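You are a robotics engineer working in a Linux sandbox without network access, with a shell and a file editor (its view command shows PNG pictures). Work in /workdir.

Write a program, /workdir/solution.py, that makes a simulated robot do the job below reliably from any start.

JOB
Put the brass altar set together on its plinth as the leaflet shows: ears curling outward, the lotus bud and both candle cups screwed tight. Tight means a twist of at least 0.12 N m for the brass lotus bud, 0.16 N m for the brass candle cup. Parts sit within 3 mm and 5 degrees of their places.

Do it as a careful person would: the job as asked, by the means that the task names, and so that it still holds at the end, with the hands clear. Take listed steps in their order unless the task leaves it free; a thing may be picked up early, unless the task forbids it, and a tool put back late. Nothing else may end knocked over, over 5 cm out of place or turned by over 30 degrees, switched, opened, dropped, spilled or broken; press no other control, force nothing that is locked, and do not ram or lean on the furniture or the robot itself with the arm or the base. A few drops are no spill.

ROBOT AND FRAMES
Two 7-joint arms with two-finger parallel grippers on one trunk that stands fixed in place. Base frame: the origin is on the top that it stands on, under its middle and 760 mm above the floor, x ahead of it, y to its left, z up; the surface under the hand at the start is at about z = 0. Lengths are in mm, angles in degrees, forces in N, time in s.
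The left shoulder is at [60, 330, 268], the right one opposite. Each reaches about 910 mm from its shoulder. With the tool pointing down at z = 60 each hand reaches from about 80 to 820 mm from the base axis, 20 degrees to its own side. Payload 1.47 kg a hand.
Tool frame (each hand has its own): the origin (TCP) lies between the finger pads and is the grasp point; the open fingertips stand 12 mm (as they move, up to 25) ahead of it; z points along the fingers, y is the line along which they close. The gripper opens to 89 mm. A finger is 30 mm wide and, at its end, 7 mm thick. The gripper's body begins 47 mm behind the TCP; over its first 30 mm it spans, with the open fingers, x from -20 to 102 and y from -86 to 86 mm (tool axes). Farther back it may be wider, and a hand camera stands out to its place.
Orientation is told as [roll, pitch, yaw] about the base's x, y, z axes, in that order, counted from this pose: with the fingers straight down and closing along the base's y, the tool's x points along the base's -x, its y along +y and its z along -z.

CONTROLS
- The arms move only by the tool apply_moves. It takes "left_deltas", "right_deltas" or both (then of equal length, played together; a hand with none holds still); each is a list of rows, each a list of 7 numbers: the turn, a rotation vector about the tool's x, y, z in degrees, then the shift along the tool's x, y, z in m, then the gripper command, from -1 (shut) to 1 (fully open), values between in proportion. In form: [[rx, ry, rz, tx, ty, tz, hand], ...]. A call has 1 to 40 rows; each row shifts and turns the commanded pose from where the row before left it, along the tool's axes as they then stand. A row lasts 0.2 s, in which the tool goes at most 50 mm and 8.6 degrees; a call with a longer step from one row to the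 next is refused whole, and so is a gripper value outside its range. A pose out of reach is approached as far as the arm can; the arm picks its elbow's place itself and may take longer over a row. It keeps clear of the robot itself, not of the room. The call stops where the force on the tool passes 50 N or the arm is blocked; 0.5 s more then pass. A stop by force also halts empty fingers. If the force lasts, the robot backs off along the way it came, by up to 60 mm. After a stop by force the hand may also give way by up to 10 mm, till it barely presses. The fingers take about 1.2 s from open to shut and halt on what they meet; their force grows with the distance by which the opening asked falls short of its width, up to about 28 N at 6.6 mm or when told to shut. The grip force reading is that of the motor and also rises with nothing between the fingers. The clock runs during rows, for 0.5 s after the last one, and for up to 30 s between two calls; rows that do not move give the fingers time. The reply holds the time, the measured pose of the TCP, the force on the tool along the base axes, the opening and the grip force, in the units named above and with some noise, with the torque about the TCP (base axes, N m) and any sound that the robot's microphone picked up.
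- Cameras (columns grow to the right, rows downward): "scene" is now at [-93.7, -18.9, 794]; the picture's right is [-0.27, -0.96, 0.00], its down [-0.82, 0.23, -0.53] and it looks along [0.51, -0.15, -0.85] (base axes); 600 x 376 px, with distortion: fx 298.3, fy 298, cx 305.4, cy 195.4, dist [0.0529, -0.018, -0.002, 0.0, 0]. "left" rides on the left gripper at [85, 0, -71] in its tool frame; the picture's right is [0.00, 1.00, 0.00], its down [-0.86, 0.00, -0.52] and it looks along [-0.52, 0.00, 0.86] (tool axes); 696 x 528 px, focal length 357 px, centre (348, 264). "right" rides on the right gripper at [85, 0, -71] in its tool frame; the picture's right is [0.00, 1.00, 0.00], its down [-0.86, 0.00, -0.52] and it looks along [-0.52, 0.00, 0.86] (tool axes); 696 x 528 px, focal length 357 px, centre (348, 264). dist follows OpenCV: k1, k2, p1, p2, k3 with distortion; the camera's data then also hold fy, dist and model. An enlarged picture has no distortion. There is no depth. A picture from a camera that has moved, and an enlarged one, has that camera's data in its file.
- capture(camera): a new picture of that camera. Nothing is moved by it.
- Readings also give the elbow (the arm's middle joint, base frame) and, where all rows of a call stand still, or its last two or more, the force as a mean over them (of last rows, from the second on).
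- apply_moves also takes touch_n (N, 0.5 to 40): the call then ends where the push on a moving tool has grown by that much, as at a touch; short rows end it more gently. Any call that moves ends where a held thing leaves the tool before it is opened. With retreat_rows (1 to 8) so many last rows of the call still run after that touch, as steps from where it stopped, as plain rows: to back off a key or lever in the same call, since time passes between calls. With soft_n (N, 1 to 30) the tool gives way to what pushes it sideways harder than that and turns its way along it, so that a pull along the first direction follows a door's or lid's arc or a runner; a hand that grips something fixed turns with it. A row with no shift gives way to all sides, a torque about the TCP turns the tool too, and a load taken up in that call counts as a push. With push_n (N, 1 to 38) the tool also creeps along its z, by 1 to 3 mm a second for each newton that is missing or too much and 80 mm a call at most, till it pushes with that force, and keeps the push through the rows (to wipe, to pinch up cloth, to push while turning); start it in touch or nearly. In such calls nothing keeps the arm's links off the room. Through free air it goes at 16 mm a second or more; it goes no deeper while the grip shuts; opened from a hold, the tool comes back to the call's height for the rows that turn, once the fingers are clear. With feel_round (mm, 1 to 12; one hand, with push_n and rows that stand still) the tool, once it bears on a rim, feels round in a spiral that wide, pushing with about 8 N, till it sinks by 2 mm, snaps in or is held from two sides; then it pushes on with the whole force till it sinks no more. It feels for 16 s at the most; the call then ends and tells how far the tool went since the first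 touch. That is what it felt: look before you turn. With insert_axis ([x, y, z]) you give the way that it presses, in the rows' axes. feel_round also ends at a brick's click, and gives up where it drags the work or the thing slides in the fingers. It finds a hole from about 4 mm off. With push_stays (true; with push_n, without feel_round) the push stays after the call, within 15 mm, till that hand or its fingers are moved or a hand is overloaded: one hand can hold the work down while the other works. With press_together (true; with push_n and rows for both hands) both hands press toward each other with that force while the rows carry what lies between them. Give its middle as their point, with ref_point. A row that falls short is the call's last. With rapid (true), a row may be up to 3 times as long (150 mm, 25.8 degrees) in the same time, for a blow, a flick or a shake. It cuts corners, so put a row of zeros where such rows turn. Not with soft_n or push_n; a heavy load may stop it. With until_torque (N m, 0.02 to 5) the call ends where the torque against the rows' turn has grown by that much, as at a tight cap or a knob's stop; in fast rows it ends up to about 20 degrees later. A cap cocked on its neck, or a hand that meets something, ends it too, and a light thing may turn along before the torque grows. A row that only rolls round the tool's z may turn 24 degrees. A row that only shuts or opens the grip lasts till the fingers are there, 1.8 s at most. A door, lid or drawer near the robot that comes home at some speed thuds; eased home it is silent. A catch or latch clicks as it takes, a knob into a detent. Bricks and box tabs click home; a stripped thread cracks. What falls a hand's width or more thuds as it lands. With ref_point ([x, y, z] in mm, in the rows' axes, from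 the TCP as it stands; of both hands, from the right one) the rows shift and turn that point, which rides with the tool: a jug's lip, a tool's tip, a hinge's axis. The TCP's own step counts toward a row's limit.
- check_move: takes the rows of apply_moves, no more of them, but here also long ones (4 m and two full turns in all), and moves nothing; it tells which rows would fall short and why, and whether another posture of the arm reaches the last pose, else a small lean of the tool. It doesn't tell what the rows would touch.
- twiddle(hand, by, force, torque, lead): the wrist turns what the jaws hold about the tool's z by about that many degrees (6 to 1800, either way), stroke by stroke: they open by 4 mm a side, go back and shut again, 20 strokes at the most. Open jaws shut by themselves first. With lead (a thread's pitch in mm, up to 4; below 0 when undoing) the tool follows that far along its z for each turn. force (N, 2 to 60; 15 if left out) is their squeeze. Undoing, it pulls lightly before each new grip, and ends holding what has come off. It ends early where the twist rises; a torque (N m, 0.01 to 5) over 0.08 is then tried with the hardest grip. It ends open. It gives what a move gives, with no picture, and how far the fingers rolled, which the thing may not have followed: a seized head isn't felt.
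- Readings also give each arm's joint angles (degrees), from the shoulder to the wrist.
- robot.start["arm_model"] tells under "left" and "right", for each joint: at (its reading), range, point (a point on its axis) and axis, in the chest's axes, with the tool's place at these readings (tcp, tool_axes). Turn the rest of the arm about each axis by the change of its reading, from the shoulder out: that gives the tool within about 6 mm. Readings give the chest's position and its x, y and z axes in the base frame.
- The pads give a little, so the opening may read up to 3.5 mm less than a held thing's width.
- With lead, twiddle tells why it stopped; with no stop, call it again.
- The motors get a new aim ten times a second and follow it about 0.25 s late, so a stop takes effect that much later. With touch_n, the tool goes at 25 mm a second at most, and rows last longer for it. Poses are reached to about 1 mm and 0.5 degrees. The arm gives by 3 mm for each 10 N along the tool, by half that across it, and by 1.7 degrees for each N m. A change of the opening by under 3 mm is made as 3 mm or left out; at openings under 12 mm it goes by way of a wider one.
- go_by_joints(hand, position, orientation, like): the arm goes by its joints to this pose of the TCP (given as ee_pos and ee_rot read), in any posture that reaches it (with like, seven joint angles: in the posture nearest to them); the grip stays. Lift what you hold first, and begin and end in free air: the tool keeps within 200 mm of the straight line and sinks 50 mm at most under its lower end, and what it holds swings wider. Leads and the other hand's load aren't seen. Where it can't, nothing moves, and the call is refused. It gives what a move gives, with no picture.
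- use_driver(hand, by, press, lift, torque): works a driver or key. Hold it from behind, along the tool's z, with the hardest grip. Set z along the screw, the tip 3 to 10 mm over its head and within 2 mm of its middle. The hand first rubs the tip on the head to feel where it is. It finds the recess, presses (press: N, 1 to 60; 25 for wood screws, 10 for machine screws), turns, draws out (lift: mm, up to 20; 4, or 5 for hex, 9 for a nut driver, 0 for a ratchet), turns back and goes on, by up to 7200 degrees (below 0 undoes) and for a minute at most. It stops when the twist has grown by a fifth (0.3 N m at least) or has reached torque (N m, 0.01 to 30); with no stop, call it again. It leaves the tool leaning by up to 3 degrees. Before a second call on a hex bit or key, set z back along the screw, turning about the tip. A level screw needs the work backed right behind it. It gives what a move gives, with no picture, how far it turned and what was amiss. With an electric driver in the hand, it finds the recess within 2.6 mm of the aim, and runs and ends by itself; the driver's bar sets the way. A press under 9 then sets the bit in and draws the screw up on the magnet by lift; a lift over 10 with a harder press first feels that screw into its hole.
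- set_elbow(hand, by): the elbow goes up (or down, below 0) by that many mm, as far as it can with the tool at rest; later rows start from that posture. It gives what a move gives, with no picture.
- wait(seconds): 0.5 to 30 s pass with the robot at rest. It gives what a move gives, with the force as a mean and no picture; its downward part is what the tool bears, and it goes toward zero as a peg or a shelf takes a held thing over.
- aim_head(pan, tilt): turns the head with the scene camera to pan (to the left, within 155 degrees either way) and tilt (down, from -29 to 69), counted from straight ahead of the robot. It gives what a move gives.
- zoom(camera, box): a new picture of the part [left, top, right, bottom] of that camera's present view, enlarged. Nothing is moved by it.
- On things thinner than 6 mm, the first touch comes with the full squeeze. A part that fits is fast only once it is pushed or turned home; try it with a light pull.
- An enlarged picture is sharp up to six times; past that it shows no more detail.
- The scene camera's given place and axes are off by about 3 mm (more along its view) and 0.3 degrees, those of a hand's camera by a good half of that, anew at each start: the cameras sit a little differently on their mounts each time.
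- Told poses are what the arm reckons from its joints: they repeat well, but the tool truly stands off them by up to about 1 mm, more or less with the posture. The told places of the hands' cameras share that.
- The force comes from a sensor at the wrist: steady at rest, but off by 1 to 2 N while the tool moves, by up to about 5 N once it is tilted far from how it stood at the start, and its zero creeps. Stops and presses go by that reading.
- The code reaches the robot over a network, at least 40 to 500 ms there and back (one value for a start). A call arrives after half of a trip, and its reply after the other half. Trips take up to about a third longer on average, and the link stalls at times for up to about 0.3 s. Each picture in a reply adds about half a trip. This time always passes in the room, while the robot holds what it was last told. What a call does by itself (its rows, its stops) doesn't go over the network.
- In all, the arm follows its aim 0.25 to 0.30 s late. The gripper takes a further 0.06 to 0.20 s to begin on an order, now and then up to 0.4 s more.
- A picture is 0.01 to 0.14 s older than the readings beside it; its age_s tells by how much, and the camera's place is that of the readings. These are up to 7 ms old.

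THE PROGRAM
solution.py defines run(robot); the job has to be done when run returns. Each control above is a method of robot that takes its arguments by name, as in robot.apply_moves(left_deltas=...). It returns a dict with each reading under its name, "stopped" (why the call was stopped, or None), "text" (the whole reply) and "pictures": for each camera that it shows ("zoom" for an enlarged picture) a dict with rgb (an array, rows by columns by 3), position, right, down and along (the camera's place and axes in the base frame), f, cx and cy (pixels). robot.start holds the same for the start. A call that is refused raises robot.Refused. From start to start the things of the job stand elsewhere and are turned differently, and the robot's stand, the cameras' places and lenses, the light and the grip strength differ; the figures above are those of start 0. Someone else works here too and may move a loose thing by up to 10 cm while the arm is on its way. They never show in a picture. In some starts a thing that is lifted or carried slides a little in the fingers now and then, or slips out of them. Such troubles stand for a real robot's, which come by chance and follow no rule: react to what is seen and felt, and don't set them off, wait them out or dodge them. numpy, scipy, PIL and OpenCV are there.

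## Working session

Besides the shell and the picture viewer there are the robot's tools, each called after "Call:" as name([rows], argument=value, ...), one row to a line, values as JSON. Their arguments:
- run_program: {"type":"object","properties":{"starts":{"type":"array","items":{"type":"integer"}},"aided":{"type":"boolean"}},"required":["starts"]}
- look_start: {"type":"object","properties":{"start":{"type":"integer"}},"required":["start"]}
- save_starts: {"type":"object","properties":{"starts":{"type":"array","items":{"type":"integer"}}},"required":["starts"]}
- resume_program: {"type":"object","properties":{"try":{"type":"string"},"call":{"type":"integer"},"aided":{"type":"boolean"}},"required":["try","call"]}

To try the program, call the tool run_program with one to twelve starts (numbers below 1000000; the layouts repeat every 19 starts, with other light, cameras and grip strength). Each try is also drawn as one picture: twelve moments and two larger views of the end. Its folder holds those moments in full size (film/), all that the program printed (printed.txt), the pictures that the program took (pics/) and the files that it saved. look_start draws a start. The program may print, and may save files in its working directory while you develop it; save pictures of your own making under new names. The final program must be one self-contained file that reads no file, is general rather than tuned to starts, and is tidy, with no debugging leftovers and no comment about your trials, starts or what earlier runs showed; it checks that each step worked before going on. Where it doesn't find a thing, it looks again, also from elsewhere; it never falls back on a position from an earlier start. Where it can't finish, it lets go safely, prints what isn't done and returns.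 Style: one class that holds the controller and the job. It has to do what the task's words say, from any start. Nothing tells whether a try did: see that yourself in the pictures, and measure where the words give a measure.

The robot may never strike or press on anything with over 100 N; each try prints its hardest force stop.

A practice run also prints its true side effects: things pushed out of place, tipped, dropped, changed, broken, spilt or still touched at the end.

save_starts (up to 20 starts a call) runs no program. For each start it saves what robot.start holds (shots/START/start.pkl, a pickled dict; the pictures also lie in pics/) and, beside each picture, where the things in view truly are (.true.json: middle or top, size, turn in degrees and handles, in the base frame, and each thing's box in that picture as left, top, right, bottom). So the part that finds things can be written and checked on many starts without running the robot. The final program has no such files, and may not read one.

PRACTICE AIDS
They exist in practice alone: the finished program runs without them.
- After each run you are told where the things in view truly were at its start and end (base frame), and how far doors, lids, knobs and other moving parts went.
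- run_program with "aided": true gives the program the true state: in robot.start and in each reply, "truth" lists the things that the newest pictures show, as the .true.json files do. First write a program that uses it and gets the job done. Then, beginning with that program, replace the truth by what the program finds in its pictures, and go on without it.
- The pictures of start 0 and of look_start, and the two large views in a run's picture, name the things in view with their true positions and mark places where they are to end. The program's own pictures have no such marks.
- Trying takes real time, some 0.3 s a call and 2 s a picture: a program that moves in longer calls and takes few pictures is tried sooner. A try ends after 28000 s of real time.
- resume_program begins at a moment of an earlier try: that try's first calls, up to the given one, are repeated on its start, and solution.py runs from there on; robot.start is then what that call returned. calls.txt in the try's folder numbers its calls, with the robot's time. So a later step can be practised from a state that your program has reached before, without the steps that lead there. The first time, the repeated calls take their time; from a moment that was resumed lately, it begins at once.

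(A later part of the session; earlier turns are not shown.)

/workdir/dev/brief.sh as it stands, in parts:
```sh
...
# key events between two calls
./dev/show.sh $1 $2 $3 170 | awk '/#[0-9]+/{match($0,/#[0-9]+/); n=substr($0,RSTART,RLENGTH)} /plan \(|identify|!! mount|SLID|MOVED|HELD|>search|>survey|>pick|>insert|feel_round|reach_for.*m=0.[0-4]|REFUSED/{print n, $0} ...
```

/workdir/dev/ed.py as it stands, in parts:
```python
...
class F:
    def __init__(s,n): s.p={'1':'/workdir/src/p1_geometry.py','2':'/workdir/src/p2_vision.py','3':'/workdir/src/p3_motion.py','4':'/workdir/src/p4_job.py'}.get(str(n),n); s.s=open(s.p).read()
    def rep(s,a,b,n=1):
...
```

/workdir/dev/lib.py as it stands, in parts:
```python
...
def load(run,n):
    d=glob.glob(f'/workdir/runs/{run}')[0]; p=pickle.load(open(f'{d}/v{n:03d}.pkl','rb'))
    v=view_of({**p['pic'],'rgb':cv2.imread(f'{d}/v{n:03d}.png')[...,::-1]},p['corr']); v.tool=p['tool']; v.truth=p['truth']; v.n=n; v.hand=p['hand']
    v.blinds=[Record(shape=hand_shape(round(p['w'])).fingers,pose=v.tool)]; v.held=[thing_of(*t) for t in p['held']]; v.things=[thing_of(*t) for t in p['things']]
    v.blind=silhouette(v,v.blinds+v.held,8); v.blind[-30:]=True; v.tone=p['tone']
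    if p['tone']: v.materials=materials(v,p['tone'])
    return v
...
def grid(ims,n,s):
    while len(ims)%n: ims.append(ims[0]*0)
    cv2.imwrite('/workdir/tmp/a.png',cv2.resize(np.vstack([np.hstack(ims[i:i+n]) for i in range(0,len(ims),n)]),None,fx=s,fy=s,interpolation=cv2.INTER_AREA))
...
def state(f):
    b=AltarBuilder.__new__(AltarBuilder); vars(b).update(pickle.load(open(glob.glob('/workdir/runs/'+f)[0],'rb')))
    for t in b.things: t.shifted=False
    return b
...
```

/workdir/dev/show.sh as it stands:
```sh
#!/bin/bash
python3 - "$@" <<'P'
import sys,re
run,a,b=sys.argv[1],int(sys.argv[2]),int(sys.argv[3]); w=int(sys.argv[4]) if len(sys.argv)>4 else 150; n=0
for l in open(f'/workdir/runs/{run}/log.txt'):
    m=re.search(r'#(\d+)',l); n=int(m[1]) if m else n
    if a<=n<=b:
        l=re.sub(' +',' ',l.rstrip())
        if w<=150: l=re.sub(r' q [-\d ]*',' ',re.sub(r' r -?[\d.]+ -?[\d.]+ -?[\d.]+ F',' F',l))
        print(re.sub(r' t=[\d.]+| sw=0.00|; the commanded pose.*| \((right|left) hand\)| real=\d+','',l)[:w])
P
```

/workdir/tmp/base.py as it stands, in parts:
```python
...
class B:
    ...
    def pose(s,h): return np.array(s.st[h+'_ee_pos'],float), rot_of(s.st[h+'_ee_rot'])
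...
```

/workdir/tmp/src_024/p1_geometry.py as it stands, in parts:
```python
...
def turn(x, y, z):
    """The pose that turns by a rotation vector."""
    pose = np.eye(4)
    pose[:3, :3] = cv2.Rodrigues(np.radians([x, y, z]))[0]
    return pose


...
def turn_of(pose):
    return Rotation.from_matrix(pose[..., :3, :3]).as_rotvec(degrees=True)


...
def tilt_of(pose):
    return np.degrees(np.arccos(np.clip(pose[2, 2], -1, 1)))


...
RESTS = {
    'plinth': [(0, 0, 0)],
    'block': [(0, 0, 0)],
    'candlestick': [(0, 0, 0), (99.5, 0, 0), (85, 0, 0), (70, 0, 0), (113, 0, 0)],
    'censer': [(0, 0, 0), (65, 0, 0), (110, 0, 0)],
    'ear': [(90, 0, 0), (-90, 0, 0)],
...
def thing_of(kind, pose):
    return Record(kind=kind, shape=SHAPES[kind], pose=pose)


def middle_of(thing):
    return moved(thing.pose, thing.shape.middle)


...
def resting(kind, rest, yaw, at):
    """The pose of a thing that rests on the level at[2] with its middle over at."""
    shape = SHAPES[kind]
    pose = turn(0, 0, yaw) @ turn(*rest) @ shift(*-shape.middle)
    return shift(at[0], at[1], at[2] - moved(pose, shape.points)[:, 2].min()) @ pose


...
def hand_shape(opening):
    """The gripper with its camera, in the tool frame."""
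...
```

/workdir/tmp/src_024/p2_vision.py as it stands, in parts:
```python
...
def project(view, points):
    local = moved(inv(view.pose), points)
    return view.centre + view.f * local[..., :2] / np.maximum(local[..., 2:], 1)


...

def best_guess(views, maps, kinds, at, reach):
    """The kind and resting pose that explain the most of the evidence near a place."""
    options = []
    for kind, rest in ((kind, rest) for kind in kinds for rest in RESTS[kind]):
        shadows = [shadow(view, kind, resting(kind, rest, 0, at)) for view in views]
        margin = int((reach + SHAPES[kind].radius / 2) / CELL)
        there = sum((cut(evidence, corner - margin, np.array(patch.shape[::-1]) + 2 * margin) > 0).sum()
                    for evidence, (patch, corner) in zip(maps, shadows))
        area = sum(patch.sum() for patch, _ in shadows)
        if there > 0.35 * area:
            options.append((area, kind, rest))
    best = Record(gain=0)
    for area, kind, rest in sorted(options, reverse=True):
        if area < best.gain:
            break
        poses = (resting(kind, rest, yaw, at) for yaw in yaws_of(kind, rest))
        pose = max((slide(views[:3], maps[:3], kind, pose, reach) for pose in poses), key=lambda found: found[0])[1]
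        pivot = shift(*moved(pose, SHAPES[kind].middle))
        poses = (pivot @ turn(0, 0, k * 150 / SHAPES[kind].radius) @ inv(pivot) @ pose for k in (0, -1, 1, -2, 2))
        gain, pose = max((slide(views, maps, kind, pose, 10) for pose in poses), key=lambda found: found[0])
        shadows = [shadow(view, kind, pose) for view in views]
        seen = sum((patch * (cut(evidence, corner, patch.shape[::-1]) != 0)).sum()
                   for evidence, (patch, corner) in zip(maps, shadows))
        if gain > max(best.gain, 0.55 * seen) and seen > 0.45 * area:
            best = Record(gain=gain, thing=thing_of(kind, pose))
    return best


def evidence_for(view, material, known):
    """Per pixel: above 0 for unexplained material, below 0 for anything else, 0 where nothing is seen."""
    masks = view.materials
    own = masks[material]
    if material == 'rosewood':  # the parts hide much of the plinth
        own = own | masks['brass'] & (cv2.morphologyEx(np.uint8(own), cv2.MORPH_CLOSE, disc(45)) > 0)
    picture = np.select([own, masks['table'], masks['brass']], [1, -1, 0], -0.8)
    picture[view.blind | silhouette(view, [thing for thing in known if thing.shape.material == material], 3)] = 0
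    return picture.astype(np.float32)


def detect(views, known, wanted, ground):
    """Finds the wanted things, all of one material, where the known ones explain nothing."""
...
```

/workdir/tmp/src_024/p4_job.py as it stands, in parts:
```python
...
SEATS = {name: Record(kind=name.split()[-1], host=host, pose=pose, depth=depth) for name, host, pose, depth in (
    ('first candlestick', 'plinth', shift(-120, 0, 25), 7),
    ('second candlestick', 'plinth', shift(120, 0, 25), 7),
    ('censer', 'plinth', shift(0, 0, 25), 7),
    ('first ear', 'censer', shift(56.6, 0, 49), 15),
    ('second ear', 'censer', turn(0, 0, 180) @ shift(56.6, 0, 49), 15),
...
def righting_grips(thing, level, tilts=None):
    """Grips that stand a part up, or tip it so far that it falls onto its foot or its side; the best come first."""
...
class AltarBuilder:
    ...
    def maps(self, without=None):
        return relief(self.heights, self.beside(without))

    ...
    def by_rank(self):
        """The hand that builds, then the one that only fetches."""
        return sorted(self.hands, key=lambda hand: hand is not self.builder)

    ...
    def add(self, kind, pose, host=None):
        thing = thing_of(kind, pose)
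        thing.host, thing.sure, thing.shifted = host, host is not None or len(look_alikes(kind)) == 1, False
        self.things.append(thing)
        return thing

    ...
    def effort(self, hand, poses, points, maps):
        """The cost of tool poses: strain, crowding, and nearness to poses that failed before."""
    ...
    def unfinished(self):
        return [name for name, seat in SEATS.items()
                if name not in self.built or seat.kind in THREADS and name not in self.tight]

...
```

```bash
cd /workdir && for r in 38 62; do grep -E "MOVED|SLID|left the tool" runs/024_start$r/log.txt | cut -c1-170; python3 - <<E
import pickle,glob
fs=sorted(glob.glob('/workdir/runs/024_start$r/v*.pkl'))
for f in fs[::-1]:
    t=[t for t in pickle.load(open(f,'rb'))['truth'] if 'ear' in t['name'] and t['centre'][2]<30]
    if t: print(f,t); break
E
done; ls runs/024_start38/survey* runs/024_start62/survey* runs/024_start47/survey*;  grep -nE "^>survey" -A3 runs/024_start38/log.txt | grep -E "survey" ; grep -E ">survey|look" runs/024_start38/log.txt | cut -c1-20 | tr '\n' ' ' | sed 's/    look//g' | cut -c1-1300
```

```text
   #154 t=300.3 apply5 r p 229.8 55.2 158.7 r 0.0 -0.1 -59.8 F -0.5 0.1 -0.5 Tz 0.01 w 0.0 g 22 q 60 -4 7 134 0 50 -54 STOP 5 (right hand): the held thing left the tool
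    MOVED brass ear [235.0, 48.0, 66.0] [251.0, 7.0, 19.0] yaw -60.0 -150.0 tilt 117
    SLID INJECT ear [123.3 169.9 114.6]
    MOVED brass ear [122.0, 167.0, 96.0] [108.0, 139.0, 3.0] yaw -62.0 9.0 tilt 90
/workdir/runs/024_start38/v153.pkl [{'name': 'brass ear', 'centre': [251.0, 6.0, 17.0], 'size': [37.0, 6.0, 76.0], 'yaw': -160.0, 'tilt': 114, 'foot_top_z': [-4.0, 37.0]}]
    SLID INJECT ear [471.1 223.  156.7]
    MOVED brass ear [473.0, 217.0, 139.0] [518.0, 18.0, 22.0] yaw -63.0 105.0 tilt 91
    MOVED brass ear [518.0, 18.0, 22.0] [519.0, 12.0, 17.0] yaw 105.0 101.0 tilt 93
/workdir/runs/024_start62/v144.pkl [{'name': 'brass ear', 'centre': [519.0, 12.0, 17.0], 'size': [37.0, 6.0, 76.0], 'yaw': 101.0, 'tilt': 93, 'foot_top_z': [-3.0, 38.0]}]
runs/024_start38/survey_0.pkl
runs/024_start38/survey_157.pkl
runs/024_start38/survey_206.pkl
runs/024_start38/survey_292.pkl
runs/024_start38/survey_321.pkl
runs/024_start38/survey_348.pkl
runs/024_start38/survey_383.pkl
runs/024_start38/survey_412.pkl
runs/024_start38/survey_439.pkl
runs/024_start38/survey_474.pkl
runs/024_start47/survey_0.pkl
runs/024_start47/survey_205.pkl
runs/024_start47/survey_368.pkl
runs/024_start47/survey_60.pkl
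runs/024_start47/survey_650.pkl
runs/024_start47/survey_681.pkl
runs/024_start47/survey_725.pkl
runs/024_start47/survey_762.pkl
runs/024_start47/survey_793.pkl
runs/024_start47/survey_837.pkl
runs/024_start62/survey_0.pkl
runs/024_start62/survey_139.pkl
runs/024_start62/survey_191.pkl
runs/024_start62/survey_227.pkl
runs/024_start62/survey_257.pkl
runs/024_start62/survey_285.pkl
runs/024_start62/survey_321.pkl
runs/024_start62/survey_351.pkl
runs/024_start62/survey_379.pkl
runs/024_start62/survey_415.pkl
1:>survey 0 real=0
235:>survey 1 real=330
300:>survey 2 real=410
415:>survey 3 real=560
449:>survey 4 real=610
481:>survey 5 real=656
521:>survey 6 real=708
555:>survey 7 real=757
587:>survey 8 real=799
627:>survey 9 real=850
>survey 0 real=0  1 #6  2 #8  3 #12  4 #14  5 #16  6 #18  7 #20  8 #22  9 #24  10 #26  11 #28  12 #31  13 #33  14 #35  15 #37  16 #39  17 #41  18 #45  19 #49  20 #59 [can  21 #66 [can  22 #70  23 #76 [can  24 #77  25 #80 [can  26 #93 [can  27 #97 [spe  28 #103 [ca  29 #104  30 #107 [ca  31 #118 [ca  32 #122  33 #132 [ce  34 #133  35 #136 [ce  36 #145 [ce  37 #149 >survey 1 real=330  38 #163 [ea  39 #165  40 #169  41 #171  42 #173  43 #175  44 #177  45 #179  46 #181  47 #183 >look_at_seat first   48 #187       fit look_at_se  49 #191  50 #195 >survey 2 real=410  51 #212 [ea  52 #214  53 #216  54 #218  55 #220  56 #224  57 #226  58 #228  59 #230  60 #232  61 #234  62 #236  63 #238  64 #240  65 #244  66 #249  67 #257 [ea  68 #264 [ea  69 #269  70 #278 [ea  71 #279  72 #282 [ea >survey 3 real=560  73 #298 [ea  74 #300  75 #304  76 #306  77 #308  78 #310  79 #312  80 #314  81 #316  82 #318  83 #320 >survey 4 real=610  84 #327  85 #329  86 #333  87 #335  88 #337  89 #339  90 #341  91 #343  92 #345  93 #347 >survey 5 real=656  94 #354  95 #356  96 #358  97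 #360  98 #362  99 #366  100 #368  101 #370  102 #372  103 #374  104 #376  105 #378  106 #380  107 #382 >survey 6 real=708  108 #389  109 #391  110 #395  111 #397  112 #399  113 #401  114 #403  115 #405  116 #407  117 #409  118 #411 >s
```

```bash
cd /workdir && ./dev/show.sh 024_start64 228 860 200 | awk '/#[0-9]+/{match($0,/#[0-9]+/); n=substr($0,RSTART,RLENGTH)} /plan [(N]|identify|!! mount|MOVED|>survey|>pick|>insert|>drag|>make_room|feel_round/{print n, $0}' | sed 's/np.float64//g; s/array//g; s/\.0\([],]\)/\1/g; s/brass //; s/ was .*//' | cut -c1-150
```

```text
#241  plan ((6.3), 'right', 'lean', 0, 0, 'goal', ([344.54, -37.37, 73.95]), [[80, 5, -0, 142, 0, 32, -80], [46, -3, -0, 138, 0, 45, 93]])
#246 >pick ear
#248 >insert first ear
#283  identify ear -> ear [72] m=0.88 n=105 tilt=90 mid [100.42 -4.41 3. ]
#283  plan None
#283  plan ((26.7), 'right', 'lean', 36, 36, 'goal', ([ 286.64, -535.22, 3. ]), [[85, 6, -19, 151, 62, 44, 33], [-37, 6, -18, 151, 47, 50, 27]])
#291 >pick ear
#304  identify ear -> ear [75] m=0.88 n=146 tilt=90 mid [ 296.83 -497.35 3. ]
#304  plan None
#304  plan ((27.7), 'right', 'lean', 60, 44, 'goal', ([ 299.67, -487.49, -0.44]), [[-23, 24, 22, 140, -56, 77, 169], [-47, 15, -13, 137, 34, 68, 18]])
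#312 >pick ear
#322  MOVED ear [287, -493, 38] [323, -510, 3] yaw 168.0 -50.0 tilt 90
#325  identify ear -> ear [78] m=0.00 n=105 tilt=14 mid [ 286.62 -494.02 37.11]
#329  identify ear -> ear [80] m=0.90 n=142 tilt=90 mid [ 323.4 -508.94 3. ]
#329  plan None
#329  plan ((11.7), 'right', 'lean', 18, 18, 'goal', ([ 411.41, -486.56, 3. ]), [[-36, -0, 9, 155, -29, 36, -42], [-28, 10, 5, 142, -27, 40, -41]])
#336 >pick ear
#348  identify ear -> ear [83] m=0.90 n=143 tilt=90 mid [ 387.78 -519.67 3. ]
#348  plan None
#348  plan None
#348 >make_room ear
#348 >drag ear
#356  identify ear -> ear [84] m=0.08 n=112 tilt=90 mid [ 410.75 -531.53 3. ]
#360  identify ear -> ear [86] m=0.96 n=141 tilt=90 mid [ 373.75 -551.18 3. ]
#360  plan None
#360  plan ((10.1), 'right', 'lean', 0, 0, 'goal', ([ 395.58, -515.92, 3. ]), [[-35, 6, -0, 149, 0, 24, -72], [-35, 6, -0, 150, 0, 24, -72]])
#374  identify ear -> ear [88] m=0.96 n=139 tilt=90 mid [ 373.54 -550.33 3. ]
#374  plan None
#374  plan None
#374 >make_room ear
#374 >drag ear
#378  MOVED ear [374, -552, 3] [380, -587, 3] yaw -53.0 -53.0 tilt 90
#382  identify ear -> ear [89] m=0.00 n=140 tilt=90 mid [ 373.54 -550.33 3. ]
#386  identify ear -> ear [91] m=0.92 n=143 tilt=90 mid [ 379.2 -585.68 3. ]
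#386  plan None
#386  plan ((10.1), 'right', 'lean', 0, 0, 'goal', ([ 398.47, -561.58, 3. ]), [[-35, 11, -0, 143, 0, 26, 108], [-37, 11, -0, 143, 0, 26, 107]])
#394 >pick ear
#406  identify ear -> ear [94] m=0.95 n=143 tilt=90 mid [ 374.27 -592.75 3. ]
#406  plan None
#406  plan None
#406 >make_room ear
#406 >drag ear
#414  identify ear -> ear [95] m=0.00 n=143 tilt=90 mid [ 374.27 -592.75 3. ]
#418  identify ear -> ear [97] m=0.95 n=134 tilt=90 mid [ 408.13 -605.21 3. ]
#418  plan None
#418  plan ((10.2), 'right', 'lean', 0, 0, 'goal', ([ 421.49, -580.89, 3. ]), [[-39, 15, 0, 137, 0, 28, -75], [-40, 14, 0, 138, 0, 28, -77]])
#427  identify ear -> ear [99] m=0.93 n=134 tilt=90 mid [ 407.87 -605.54 3. ]
#427  plan None
#427  plan ((29.8), 'right', 'lean', 66, 38, 'goal', ([ 394.91, -621.86, -0.44]), [[-54, 35, -15, 125, 73, 79, -161], [-34, 13, 11, 139, -67, 44, -43]
#436 >pick ear
#446  MOVED ear [409, -616, 38] [398, -640, 24] yaw -12.0 -37.0 tilt 53
#446  !! mount the ear does not stay where it can be taken
#448 >survey 3
#480  identify ear -> ear [113] m=0.89 n=143 tilt=90 mid [ 398.57 -654.04 3. ]
#480  plan None
#480  plan ((10.1), 'right', 'lean', 0, 0, 'goal', ([ 356.75, -681.32, 3. ]), [[-44, 21, -0, 126, 0, 32, 124], [-45, 22, -0, 126, 0, 32, 123]])
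#492  identify ear -> ear [115] m=0.89 n=142 tilt=90 mid [ 398.67 -654.64 3. ]
#492  plan None
#492  plan ((23.6), 'right', 'lean', 60, 44, 'goal', ([ 388.94, -653.9 , -0.44]), [[-28, 58, 2, 73, -34, 101, 153], [-51, 55, -1, 67, 12, 100, 13]])
#500 >pick ear
#511  MOVED ear [377, -665, 36] [350, -656, 3] yaw -155.0 -114.0 tilt 90
#513  identify ear -> ear [118] m=0.38 n=84 tilt=10 mid [ 373.89 -665.85 37.15]
#517  identify ear -> ear [120] m=0.83 n=125 tilt=90 mid [ 350.48 -655.45 3. ]
#517  plan None
#517  plan ((11.2), 'right', 'lean', 0, 0, 'goal', ([ 330.34, -705.46, 3. ]), [[-47, 14, -0, 138, 0, 28, -23], [-49, 17, -0, 133, 0, 30, 75]])
#528  identify ear -> ear [122] m=0.86 n=129 tilt=90 mid [ 350.83 -655.71 3. ]
#528  plan None
#528  plan ((51.8), 'right', 'lean', 60, 44, 'goal', ([ 334.44, -663.39, -0.44]), [[43, -75, -123, 163, -8, -47, -86], [-43, 48, 2, 80, -13, 94, -13]]
#536 >pick ear
#546  MOVED ear [338, -677, 38] [368, -636, 5] yaw -113.0 12.0 tilt 91
#549  identify ear -> ear [125] m=0.00 n=74 tilt=14 mid [ 338.39 -677.45 37.11]
#553  identify ear -> ear [127] m=0.80 n=131 tilt=90 mid [ 368.22 -634.92 3. ]
#553  plan None
#553  plan ((10.1), 'right', 'lean', 0, 0, 'goal', ([ 351.95, -605.8 , 3. ]), [[-44, 11, -0, 142, 0, 27, 33], [-45, 12, -0, 141, 0, 27, 33]])
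#560 >pick ear
#572  identify ear -> ear [130] m=0.81 n=139 tilt=90 mid [ 370.53 -641.64 3. ]
#572  plan None
#572  plan None
#572 >make_room ear
#572 >drag ear
#576  MOVED ear [371, -642, 3] [366, -609, 3] yaw 12.0 12.0 tilt 90
#580  identify ear -> ear [131] m=0.09 n=91 tilt=90 mid [ 400.32 -648.47 3. ]
#584  identify ear -> ear [133] m=0.94 n=134 tilt=90 mid [ 365.7 -608.13 3. ]
#584  plan None
#584  plan ((10.2), 'right', 'lean', 0, 0, 'goal', ([ 355.28, -558.01, 3. ]), [[-42, 9, -0, 146, 0, 25, 37], [-39, 8, -0, 147, 0, 25, 39]])
#594 >pick ear
#606  identify ear -> ear [136] m=0.92 n=130 tilt=90 mid [ 373.02 -593.37 3. ]
#606  plan None
#606  plan None
#606 >make_room ear
#606 >drag ear
#610  MOVED ear [375, -595, 3] [347, -575, 3] yaw 11.0 11.0 tilt 90
#614  identify ear -> ear [137] m=0.15 n=97 tilt=90 mid [ 350.85 -575.35 3. ]
#618  identify ear -> ear [139] m=0.79 n=145 tilt=90 mid [ 345.47 -573.63 3. ]
#618  plan None
#618  plan ((10.1), 'right', 'lean', 0, 0, 'goal', ([ 332.76, -538.49, 3. ]), [[-40, 4, -0, 152, 0, 24, 39], [-40, 5, -0, 151, 0, 24, 39]])
#625 >pick ear
#637  identify ear -> ear [142] m=0.83 n=145 tilt=90 mid [ 351.25 -574.02 3. ]
#637  plan None
#637  plan None
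#637 >make_room ear
#637 >drag ear
#641  MOVED ear [352, -575, 3] [333, -547, 3] yaw 10.0 10.0 tilt 90
#642  !! mount the ear does not stay where it can be taken
#645 >survey 4
#673  identify ear -> ear [153] m=0.94 n=138 tilt=90 mid [ 331.88 -545.65 3. ]
#673  plan None
#673  plan ((10.4), 'right', 'lean', 12, 12, 'goal', ([ 310.52, -518.83, 3. ]), [[-39, 5, -3, 149, 13, 37, 27], [-41, 5, -3, 148, 12, 37, 26]])
#681 >pick ear
#693  identify ear -> ear [156] m=0.87 n=132 tilt=90 mid [ 328.6 -555.4 3. ]
#693  plan None
#693  plan None
#693 >make_room ear
#693 >drag ear
#697  MOVED ear [329, -556, 3] [313, -526, 3] yaw 9.0 9.0 tilt 90
#701  identify ear -> ear [157] m=0.11 n=123 tilt=90 mid [ 326.15 -545.9 3. ]
#705  identify ear -> ear [159] m=0.59 n=119 tilt=90 mid [ 312.82 -524.15 3. ]
#705  plan None
#705  plan ((10.8), 'right', 'lean', 18, 18, 'goal', ([ 287.79, -499.43, 3. ]), [[-39, 4, -5, 149, 16, 43, 23], [-42, 4, -4, 149, 15, 43, 22]])
#712 >pick ear
#724  identify ear -> ear [162] m=0.61 n=137 tilt=90 mid [ 304.55 -535.45 3. ]
#724  plan None
#724  plan ((34.7), 'right', 'lean', 60, 44, 'goal', ([ 296.41, -538.69, -0.44]), [[-52, 38, -7, 110, 23, 91, -171], [-28, 21, 9, 127, -29, 73, -18]])
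#732 >pick ear
#742  MOVED ear [309, -547, 38] [292, -546, 28] yaw -71.0 -93.0 tilt 46
#745  identify ear -> ear [165] m=0.36 n=64 tilt=7 mid [ 322.12 -545.89 37.12]
#749  identify ear -> ear [167] m=0.75 n=134 tilt=90 mid [ 279.59 -534.14 3. ]
#749  plan ((44.1), 'right', 'lean', 66, 24, 'goal', ([ 423.87, -119.04, 74.07]), [[-30, 42, 7, 108, -22, 96, 173], [38, -16, -9, 160, 18, 13, 148]])
#757 >pick ear
#759 >insert second ear
#777  MOVED ear [430, -128, 192] [254, -227, 6] yaw -46.0 -114.0 tilt 92
#778  MOVED ear [254, -227, 6] [245, -236, 3] yaw -114.0 -117.0 tilt 90
#778  !! mount the ear slipped out of the fingers
#780 >survey 5
#822  identify ear -> ear [187] m=0.92 n=128 tilt=90 mid [ 243.94 -235.26 3. ]
#822  plan ((99.1), 'right', 'lean', 60, 30, 'goal', ([ 421.85, -119.06, 75.02]), [[16, 25, -14, 136, 29, 80, -175], [50, -17, -20, 165, 25, 3, 142]])
#830 >pick ear
#832 >insert second ear
#854  #854 apply3 push_n=5 feel_round=2 r p 404.8 -135.4 128.4 r 0.1 -31.3 41.8 F -2.0 -2.4 1.3 Tz 0.05 w 12.7 g 28 q 72 -21 -58 162 -54 3 -158 the ri
```

```bash
cd /workdir && cat > tmp/t1.py <<'E'
exec(open('/workdir/dev/lib.py').read())
seen=set()
for f in sorted(glob.glob('/workdir/runs/025_*/mount_*.pkl')+glob.glob('/workdir/runs/024_*/mount_*.pkl')+glob.glob('/workdir/runs/022_*/mount_*.pkl')+glob.glob('/workdir/runs/019_*/mount_*.pkl'))[::-1]:
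    lay=int(f.split('start')[1].split('/')[0])%19
    if not 100<int(f.split('_')[-1][:-4])<220 or ((lay,'first ear') in seen and (lay,'second ear') in seen): continue
    b=state(f[14:]); name=b.unfinished()[0]
    if 'ear' not in name or (lay,name) in seen: continue
    seen.add((lay,name)); b.failures=[]; seat=SEATS[name]; out=[]
    for rest in RESTS['ear'][:2]:
        t=thing_of('ear',resting('ear',rest,0,(300,-500,0)))
        opts=righting_grips(t,0); place=b.built['censer'].pose@seat.pose
        skin=np.vstack([hand_shape(14+r).skin for r in (0,12)]); maps=b.maps()
        poses=np.array([place@o.grip for o in opts])
        for h in b.by_rank():
            c=b.effort(h,poses,skin,maps); i=c.argmin()
            out.append(f'{h.name[0]}{c[i]:4.0f}@{180-tilt_of(poses[i]):2.0f}')
        out.append('|')
    print(f'{lay:2d}',name[:3],*out)
E
python3 tmp/t1.py | sort -n
```

```text
 0 fir r  66@24 l  53@24 | r 742@54 l 730@54 |
 0 sec r 765@24 l 765@24 | r  19@24 l  16@24 |
 1 fir r  33@24 l  16@24 | r 830@24 l 830@24 |
 1 sec r 801@24 l 801@24 | r  21@24 l  16@24 |
 2 fir r  32@24 l  16@24 | r 853@24 l 853@24 |
 2 sec r 849@24 l 849@24 | r  56@30 l  48@30 |
 3 fir r inf@24 l inf@24 | r 406@24 l 406@24 |
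 3 sec r 227@24 l 227@24 | r inf@24 l  24@24 |
 4 fir r  25@24 l  16@24 | r 855@24 l 855@24 |
 4 sec r 853@24 l 853@24 | r  25@24 l  16@24 |
 5 fir r  53@24 l  54@24 | r 853@24 l 853@24 |
 5 sec r 852@24 l 852@24 | r  17@24 l  16@24 |
 6 fir r  20@24 l inf@24 | r  16@24 l inf@24 |
 6 sec r  16@24 l inf@24 | r 328@24 l inf@24 |
 7 fir r  33@24 l  16@24 | r 854@24 l 854@24 |
 8 fir r  32@24 l  16@24 | r 856@24 l 856@24 |
 8 sec r 847@24 l 847@24 | r  24@24 l  16@24 |
 9 fir r  32@24 l  16@24 | r 855@24 l 855@24 |
 9 sec r 852@24 l 852@24 | r  60@24 l  53@24 |
10 fir r  30@24 l  17@24 | r 582@24 l 582@24 |
10 sec r 157@24 l 157@24 | r  20@24 l  16@24 |
11 fir r  25@24 l  16@24 | r 854@24 l 854@24 |
11 sec r 849@24 l 849@24 | r  18@24 l  16@24 |
12 fir r  74@24 l  51@30 | r 706@24 l 706@24 |
12 sec r 850@24 l 850@24 | r  22@24 l  16@24 |
13 fir r inf@24 l inf@24 | r 430@24 l 430@24 |
14 fir r  73@24 l  48@30 | r 854@24 l 854@24 |
14 sec r 794@24 l 794@24 | r  23@24 l  16@24 |
18 fir r  20@24 l inf@24 | r  16@24 l inf@24 |
18 sec r  16@24 l inf@24 | r 530@24 l inf@24 |
```

```bash
cd /workdir && cat dev/drops.py | head -30; cat > dev/surv.py <<'E'
import re
def surveys(run):
    """lists (view numbers, state file after) of each survey of a run"""
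    out=[];cur=None
    for l in open(f'/workdir/runs/{run}/log.txt'):
        if l.startswith('>survey'): cur=[]
        elif l.startswith('>') and cur is not None: out.append(cur); cur=None
        elif cur is not None and l.startswith('    look'): cur.append(int(l.split()[1]))
    return out
E
cat > tmp/t2.py <<'E'
exec(open('/workdir/dev/lib.py').read()); exec(open('/workdir/dev/surv.py').read())
ims=[]
for run,at in (('024_start38',(251,6,17)),('024_start62',(519,12,17)),('024_start47',(554,-163,21))):
    ns=surveys(run)[-1]; vs=[load(run,n) for n in ns]; k=0
    for v in sorted(vs,key=lambda v:norm(project(v,at)-v.centre))[:5]:
        p=project(v,at); im=cv2.getRectSubPix(np.clip(v.rgb[...,::-1]*1.3,0,255).astype(np.uint8),(120,120),tuple(map(float,p))); ims.append(cv2.resize(im,None,fx=2,fy=2))
grid(ims,5,1)
E
python3 tmp/t2.py
```

```text
import re,glob,sys
for d in sorted(sum((glob.glob('/workdir/runs/'+a) for a in sys.argv[1:]),[])):
    try: L=open(d+'/log.txt').read().split('\n')
    except: continue
    for i,l in enumerate(L):
        if '!! mount' in l and 'slipped' in l:
            kind=l.split('the ')[1].split()[0]
            back=L[max(i-12,0):i]; inj=any('INJECT' in b for b in back)
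            c=[b for b in back if re.search(r'#\d+ t=',b)][-1]; p=re.search(r' p (\S+ \S+ \S+)',c)[1]; n=re.search(r'#(\d+)',c)[1]
            seen=[]
            for m in L[i-8:i+90]:
                if m.startswith('>mount'): break
                seen+=[x for x in re.findall(r'\['+kind+r' (\[.*?\]) y\S+ t(\d+)\]',m)] 
                if 'MOVED' in m and kind in m: seen.append((re.findall(r'\[.*?\]',m)[1],m.split()[-1]))
            print(d[-11:],'#'+n,'inj ' if inj else 'REAL',kind,p,'->',*[f'{a}t{b}'.replace('.0','').replace(' ','') for a,b in (seen[:1]+seen[-1:])])
```

View /workdir/tmp/a.png

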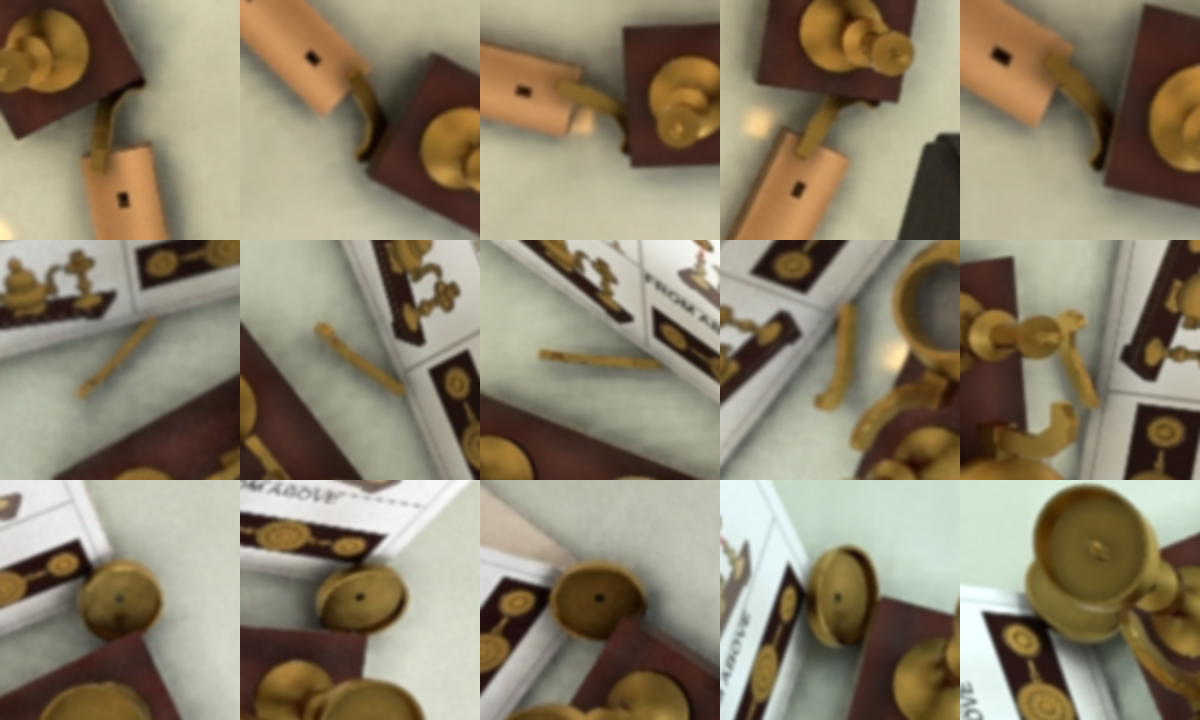

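```bash
cd /workdir && cat > tmp/t3.py <<'E'
exec(open('/workdir/dev/lib.py').read()); exec(open('/workdir/dev/surv.py').read())
import inspect
src=open('/workdir/src/p2_vision.py').read()
a=src.index('def best_guess'); z=src.index('def evidence_for')
exec(src[a:z].replace("0.55 * seen","-1 * seen").replace("    return best","    if best.gain: print('   cand',best.thing.kind,np.round(at),middle_of(best.thing).round(),round(tilt_of(best.thing.pose)),f'{best.ratio:.2f} gain {best.gain:.0f} views {len(views)}')\n    return best").replace("best = Record(gain=gain,","best = Record(ratio=gain/seen,gain=gain,"))
for run,kind in (('024_start38','ear'),('024_start62','ear'),('024_start47','pan')):
  for ns in surveys(run)[-3:]:
    vs=[load(run,n) for n in ns]; known=vs[-1].things
    vs=[v for v in vs if v.hand=='right']
    print(run,ns[0])
    detect(vs,known,[kind],lambda at:0)
E
python3 tmp/t3.py
```

```text
024_start38 119
   cand ear [ 600. -606.    0.] [ 634. -572.    3.] 90 0.02 gain 37 views 5
   cand ear [ 640. -548.    0.] [ 632. -556.    3.] 90 0.12 gain 213 views 5
   cand ear [640. -76.   0.] [626. -46.   3.] 90 0.18 gain 190 views 4
   cand ear [610. -50.   0.] [626. -46.   3.] 90 0.18 gain 190 views 4
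   cand ear [576. -22.   0.] [612. -56.   3.] 90 0.16 gain 162 views 3
   cand ear [256.  16.   0.] [250.  14.   3.] 90 0.27 gain 205 views 3
   cand ear [532.   4.   0.] [512.  36.   3.] 90 0.02 gain 25 views 5
024_start38 129
   cand ear [ 644. -548.    0.] [ 630. -556.    3.] 90 0.04 gain 37 views 3
   cand ear [258.  18.   0.] [248.  10.   3.] 90 0.25 gain 219 views 3
024_start38 143
   cand ear [ 646. -548.    0.] [ 632. -554.    3.] 90 0.01 gain 17 views 4
   cand ear [618. -60.   0.] [626. -52.   3.] 90 0.11 gain 145 views 4
   cand ear [256.  16.   0.] [250.  10.   3.] 90 0.29 gain 261 views 3
024_start62 110
   cand ear [ 178. -520.    0.] [ 182. -526.    3.] 90 0.05 gain 84 views 5
   cand ear [520.  10.   0.] [530.  16.   3.] 90 0.07 gain 92 views 5
024_start62 120
   cand ear [ 184. -520.    0.] [ 180. -524.    3.] 90 0.07 gain 113 views 5
024_start62 134
   cand ear [ 114. -586.    0.] [ 182. -526.    3.] 90 0.05 gain 83 views 5
   cand ear [ 178. -520.    0.] [ 182. -526.    3.] 90 0.05 gain 88 views 5
   cand ear [520.  12.   0.] [534.   4.   3.] 90 0.02 gain 28 views 5
024_start47 172
024_start47 183
024_start47 200
```

```bash
cd /workdir && cat > tmp/t3.py <<'E'
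exec(open('/workdir/dev/lib.py').read()); exec(open('/workdir/dev/surv.py').read())
src=open('/workdir/src/p2_vision.py').read()
a=src.index('def best_guess'); z=src.index('def evidence_for')
exec(src[a:z].replace("0.55 * seen","0.1 * seen").replace("    return best","    if best.gain: print('   cand',best.thing.kind,np.round(at),middle_of(best.thing).round(),round(tilt_of(best.thing.pose)),best.thing.pose[2,:2],f'{best.ratio:.2f} gain {best.gain:.0f} views {len(views)}')\n    return best").replace("best = Record(gain=gain,","best = Record(ratio=gain/seen,gain=gain,"))
RESTS['ear']=[tuple(turn_of(turn(p,0,0)@turn(0,0,r))) for p in (90,65,115) for r in range(0,360,45)]
RESTS['pan']+=[(35,0,0),(145,0,0)]
for run,kind in (('024_start38','ear'),('024_start62','ear'),('024_start47','pan')):
  for ns in surveys(run)[-3:]:
    vs=[load(run,n) for n in ns]; known=vs[-1].things
    vs=[v for v in vs if v.hand=='right']
    t0=time.time()
    detect(vs,known,[kind],lambda at:0)
    print(run,ns[0],round(time.time()-t0))
E
python3 tmp/t3.py
```

```text
   cand ear [ 640. -548.    0.] [ 630. -556.   15.] 90 [0.71 0.71] 0.33 gain 435 views 5
   cand ear [640. -76.   0.] [618. -64.  28.] 65 [0.64 0.64] 0.66 gain 406 views 4
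   cand ear [610. -50.   0.] [618. -64.  28.] 65 [0.64 0.64] 0.66 gain 406 views 4
   cand ear [576. -22.   0.] [596. -42.  30.] 65 [0.91 0.  ] 0.54 gain 405 views 3
   cand ear [256.  16.   0.] [250.  10.  19.] 115 [-0.   -0.91] 0.38 gain 308 views 3
   cand ear [532.   4.   0.] [516.  22.  28.] 65 [0.64 0.64] 0.24 gain 201 views 5
   cand ear [510.  50.   0.] [504.  56.  28.] 65 [ 0.64 -0.64] 0.45 gain 287 views 4
   cand ear [474.  66.   0.] [502.  56.  28.] 65 [ 0.64 -0.64] 0.37 gain 238 views 4
024_start38 119 9
   cand ear [ 644. -548.    0.] [ 632. -560.   18.] 90 [1. 0.] 0.40 gain 254 views 3
   cand ear [636. -84.   0.] [616. -64.  30.] 115 [-0.91  0.  ] 0.37 gain 537 views 5
   cand ear [602. -48.   0.] [616. -64.  30.] 115 [-0.91  0.  ] 0.37 gain 537 views 5
   cand ear [570. -22.   0.] [588. -42.  30.] 115 [-0.91  0.  ] 0.43 gain 504 views 5
   cand ear [612. -20.   0.] [594. -42.  30.] 65 [0.91 0.  ] 0.34 gain 496 views 5
   cand ear [258.  18.   0.] [252.  10.  19.] 115 [-0.   -0.91] 0.39 gain 341 views 3
   cand ear [524.   4.   0.] [508.  34.  30.] 115 [-0.91  0.  ] 0.16 gain 165 views 5
   cand ear [508.  42.   0.] [494.  52.  30.] 65 [0.91 0.  ] 0.22 gain 193 views 5
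024_start38 129 10
   cand ear [ 646. -548.    0.] [ 632. -560.   18.] 90 [1. 0.] 0.32 gain 286 views 4
   cand ear [618. -60.   0.] [596. -42.  30.] 65 [0.91 0.  ] 0.47 gain 467 views 4
   cand ear [572. -24.   0.] [596. -42.  30.] 65 [0.91 0.  ] 0.47 gain 466 views 4
   cand ear [256.  16.   0.] [252.  10.  19.] 115 [-0.   -0.91] 0.40 gain 349 views 3
   cand ear [524.   0.   0.] [510.  32.  30.] 115 [-0.91  0.  ] 0.22 gain 265 views 5
   cand ear [512.  46.   0.] [522.  26.  30.] 65 [0.91 0.  ] 0.20 gain 309 views 5
   cand ear [474.  60.   0.] [496.  52.  30.] 65 [0.91 0.  ] 0.26 gain 281 views 5
024_start38 143 8
   cand ear [ 178. -520.    0.] [ 188. -518.   18.] 90 [1. 0.] 0.20 gain 273 views 5
   cand ear [536. -84.   0.] [534. -70.  30.] 65 [0.91 0.  ] 0.22 gain 161 views 5
   cand ear [520.  10.   0.] [520.  12.  18.] 90 [1. 0.] 0.62 gain 534 views 5
   cand ear [586.  42.   0.] [586.  48.  30.] 115 [-0.91  0.  ] 0.21 gain 121 views 3
024_start62 110 10
   cand ear [ 184. -520.    0.] [ 188. -522.   18.] 90 [1. 0.] 0.26 gain 310 views 5
   cand ear [530. -84.   0.] [540. -70.  30.] 115 [-0.91  0.  ] 0.17 gain 211 views 5
   cand ear [522.  10.   0.] [520.  12.  18.] 90 [1. 0.] 0.62 gain 711 views 5
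024_start62 120 11
   cand ear [ 114. -586.    0.] [ 186. -524.   15.] 90 [ 0.71 -0.71] 0.22 gain 323 views 5
   cand ear [ 178. -520.    0.] [ 188. -520.   18.] 90 [1. 0.] 0.28 gain 313 views 5
   cand ear [ 516. -124.    0.] [526. -94.  30.] 115 [-0.91  0.  ] 0.15 gain 115 views 5
   cand ear [532. -82.   0.] [540. -72.  30.] 65 [0.91 0.  ] 0.18 gain 182 views 5
   cand ear [548. -44.   0.] [538. -72.  30.] 65 [0.91 0.  ] 0.16 gain 165 views 5
   cand ear [520.  12.   0.] [520.  12.  18.] 90 [1. 0.] 0.60 gain 732 views 5
   cand ear [596.  40.   0.] [602.  40.  30.] 65 [0.91 0.  ] 0.25 gain 143 views 5
024_start62 134 9
024_start47 172 1
024_start47 183 1
024_start47 200 1
```

```bash
cd /workdir && ls runs/024_start42/film | head -20; python3 -c "
from PIL import Image
im=Image.open('runs/024_start42/film.png'); print(im.size)
"
```

```text
00_0s.png
01_41s.png
02_101s.png
03_147s.png
04_210s.png
05_311s.png
06_491s.png
07_674s.png
08_888s.png
09_1041s.png
10_1216s.png
11_1419s.png
(1280, 1000)
```

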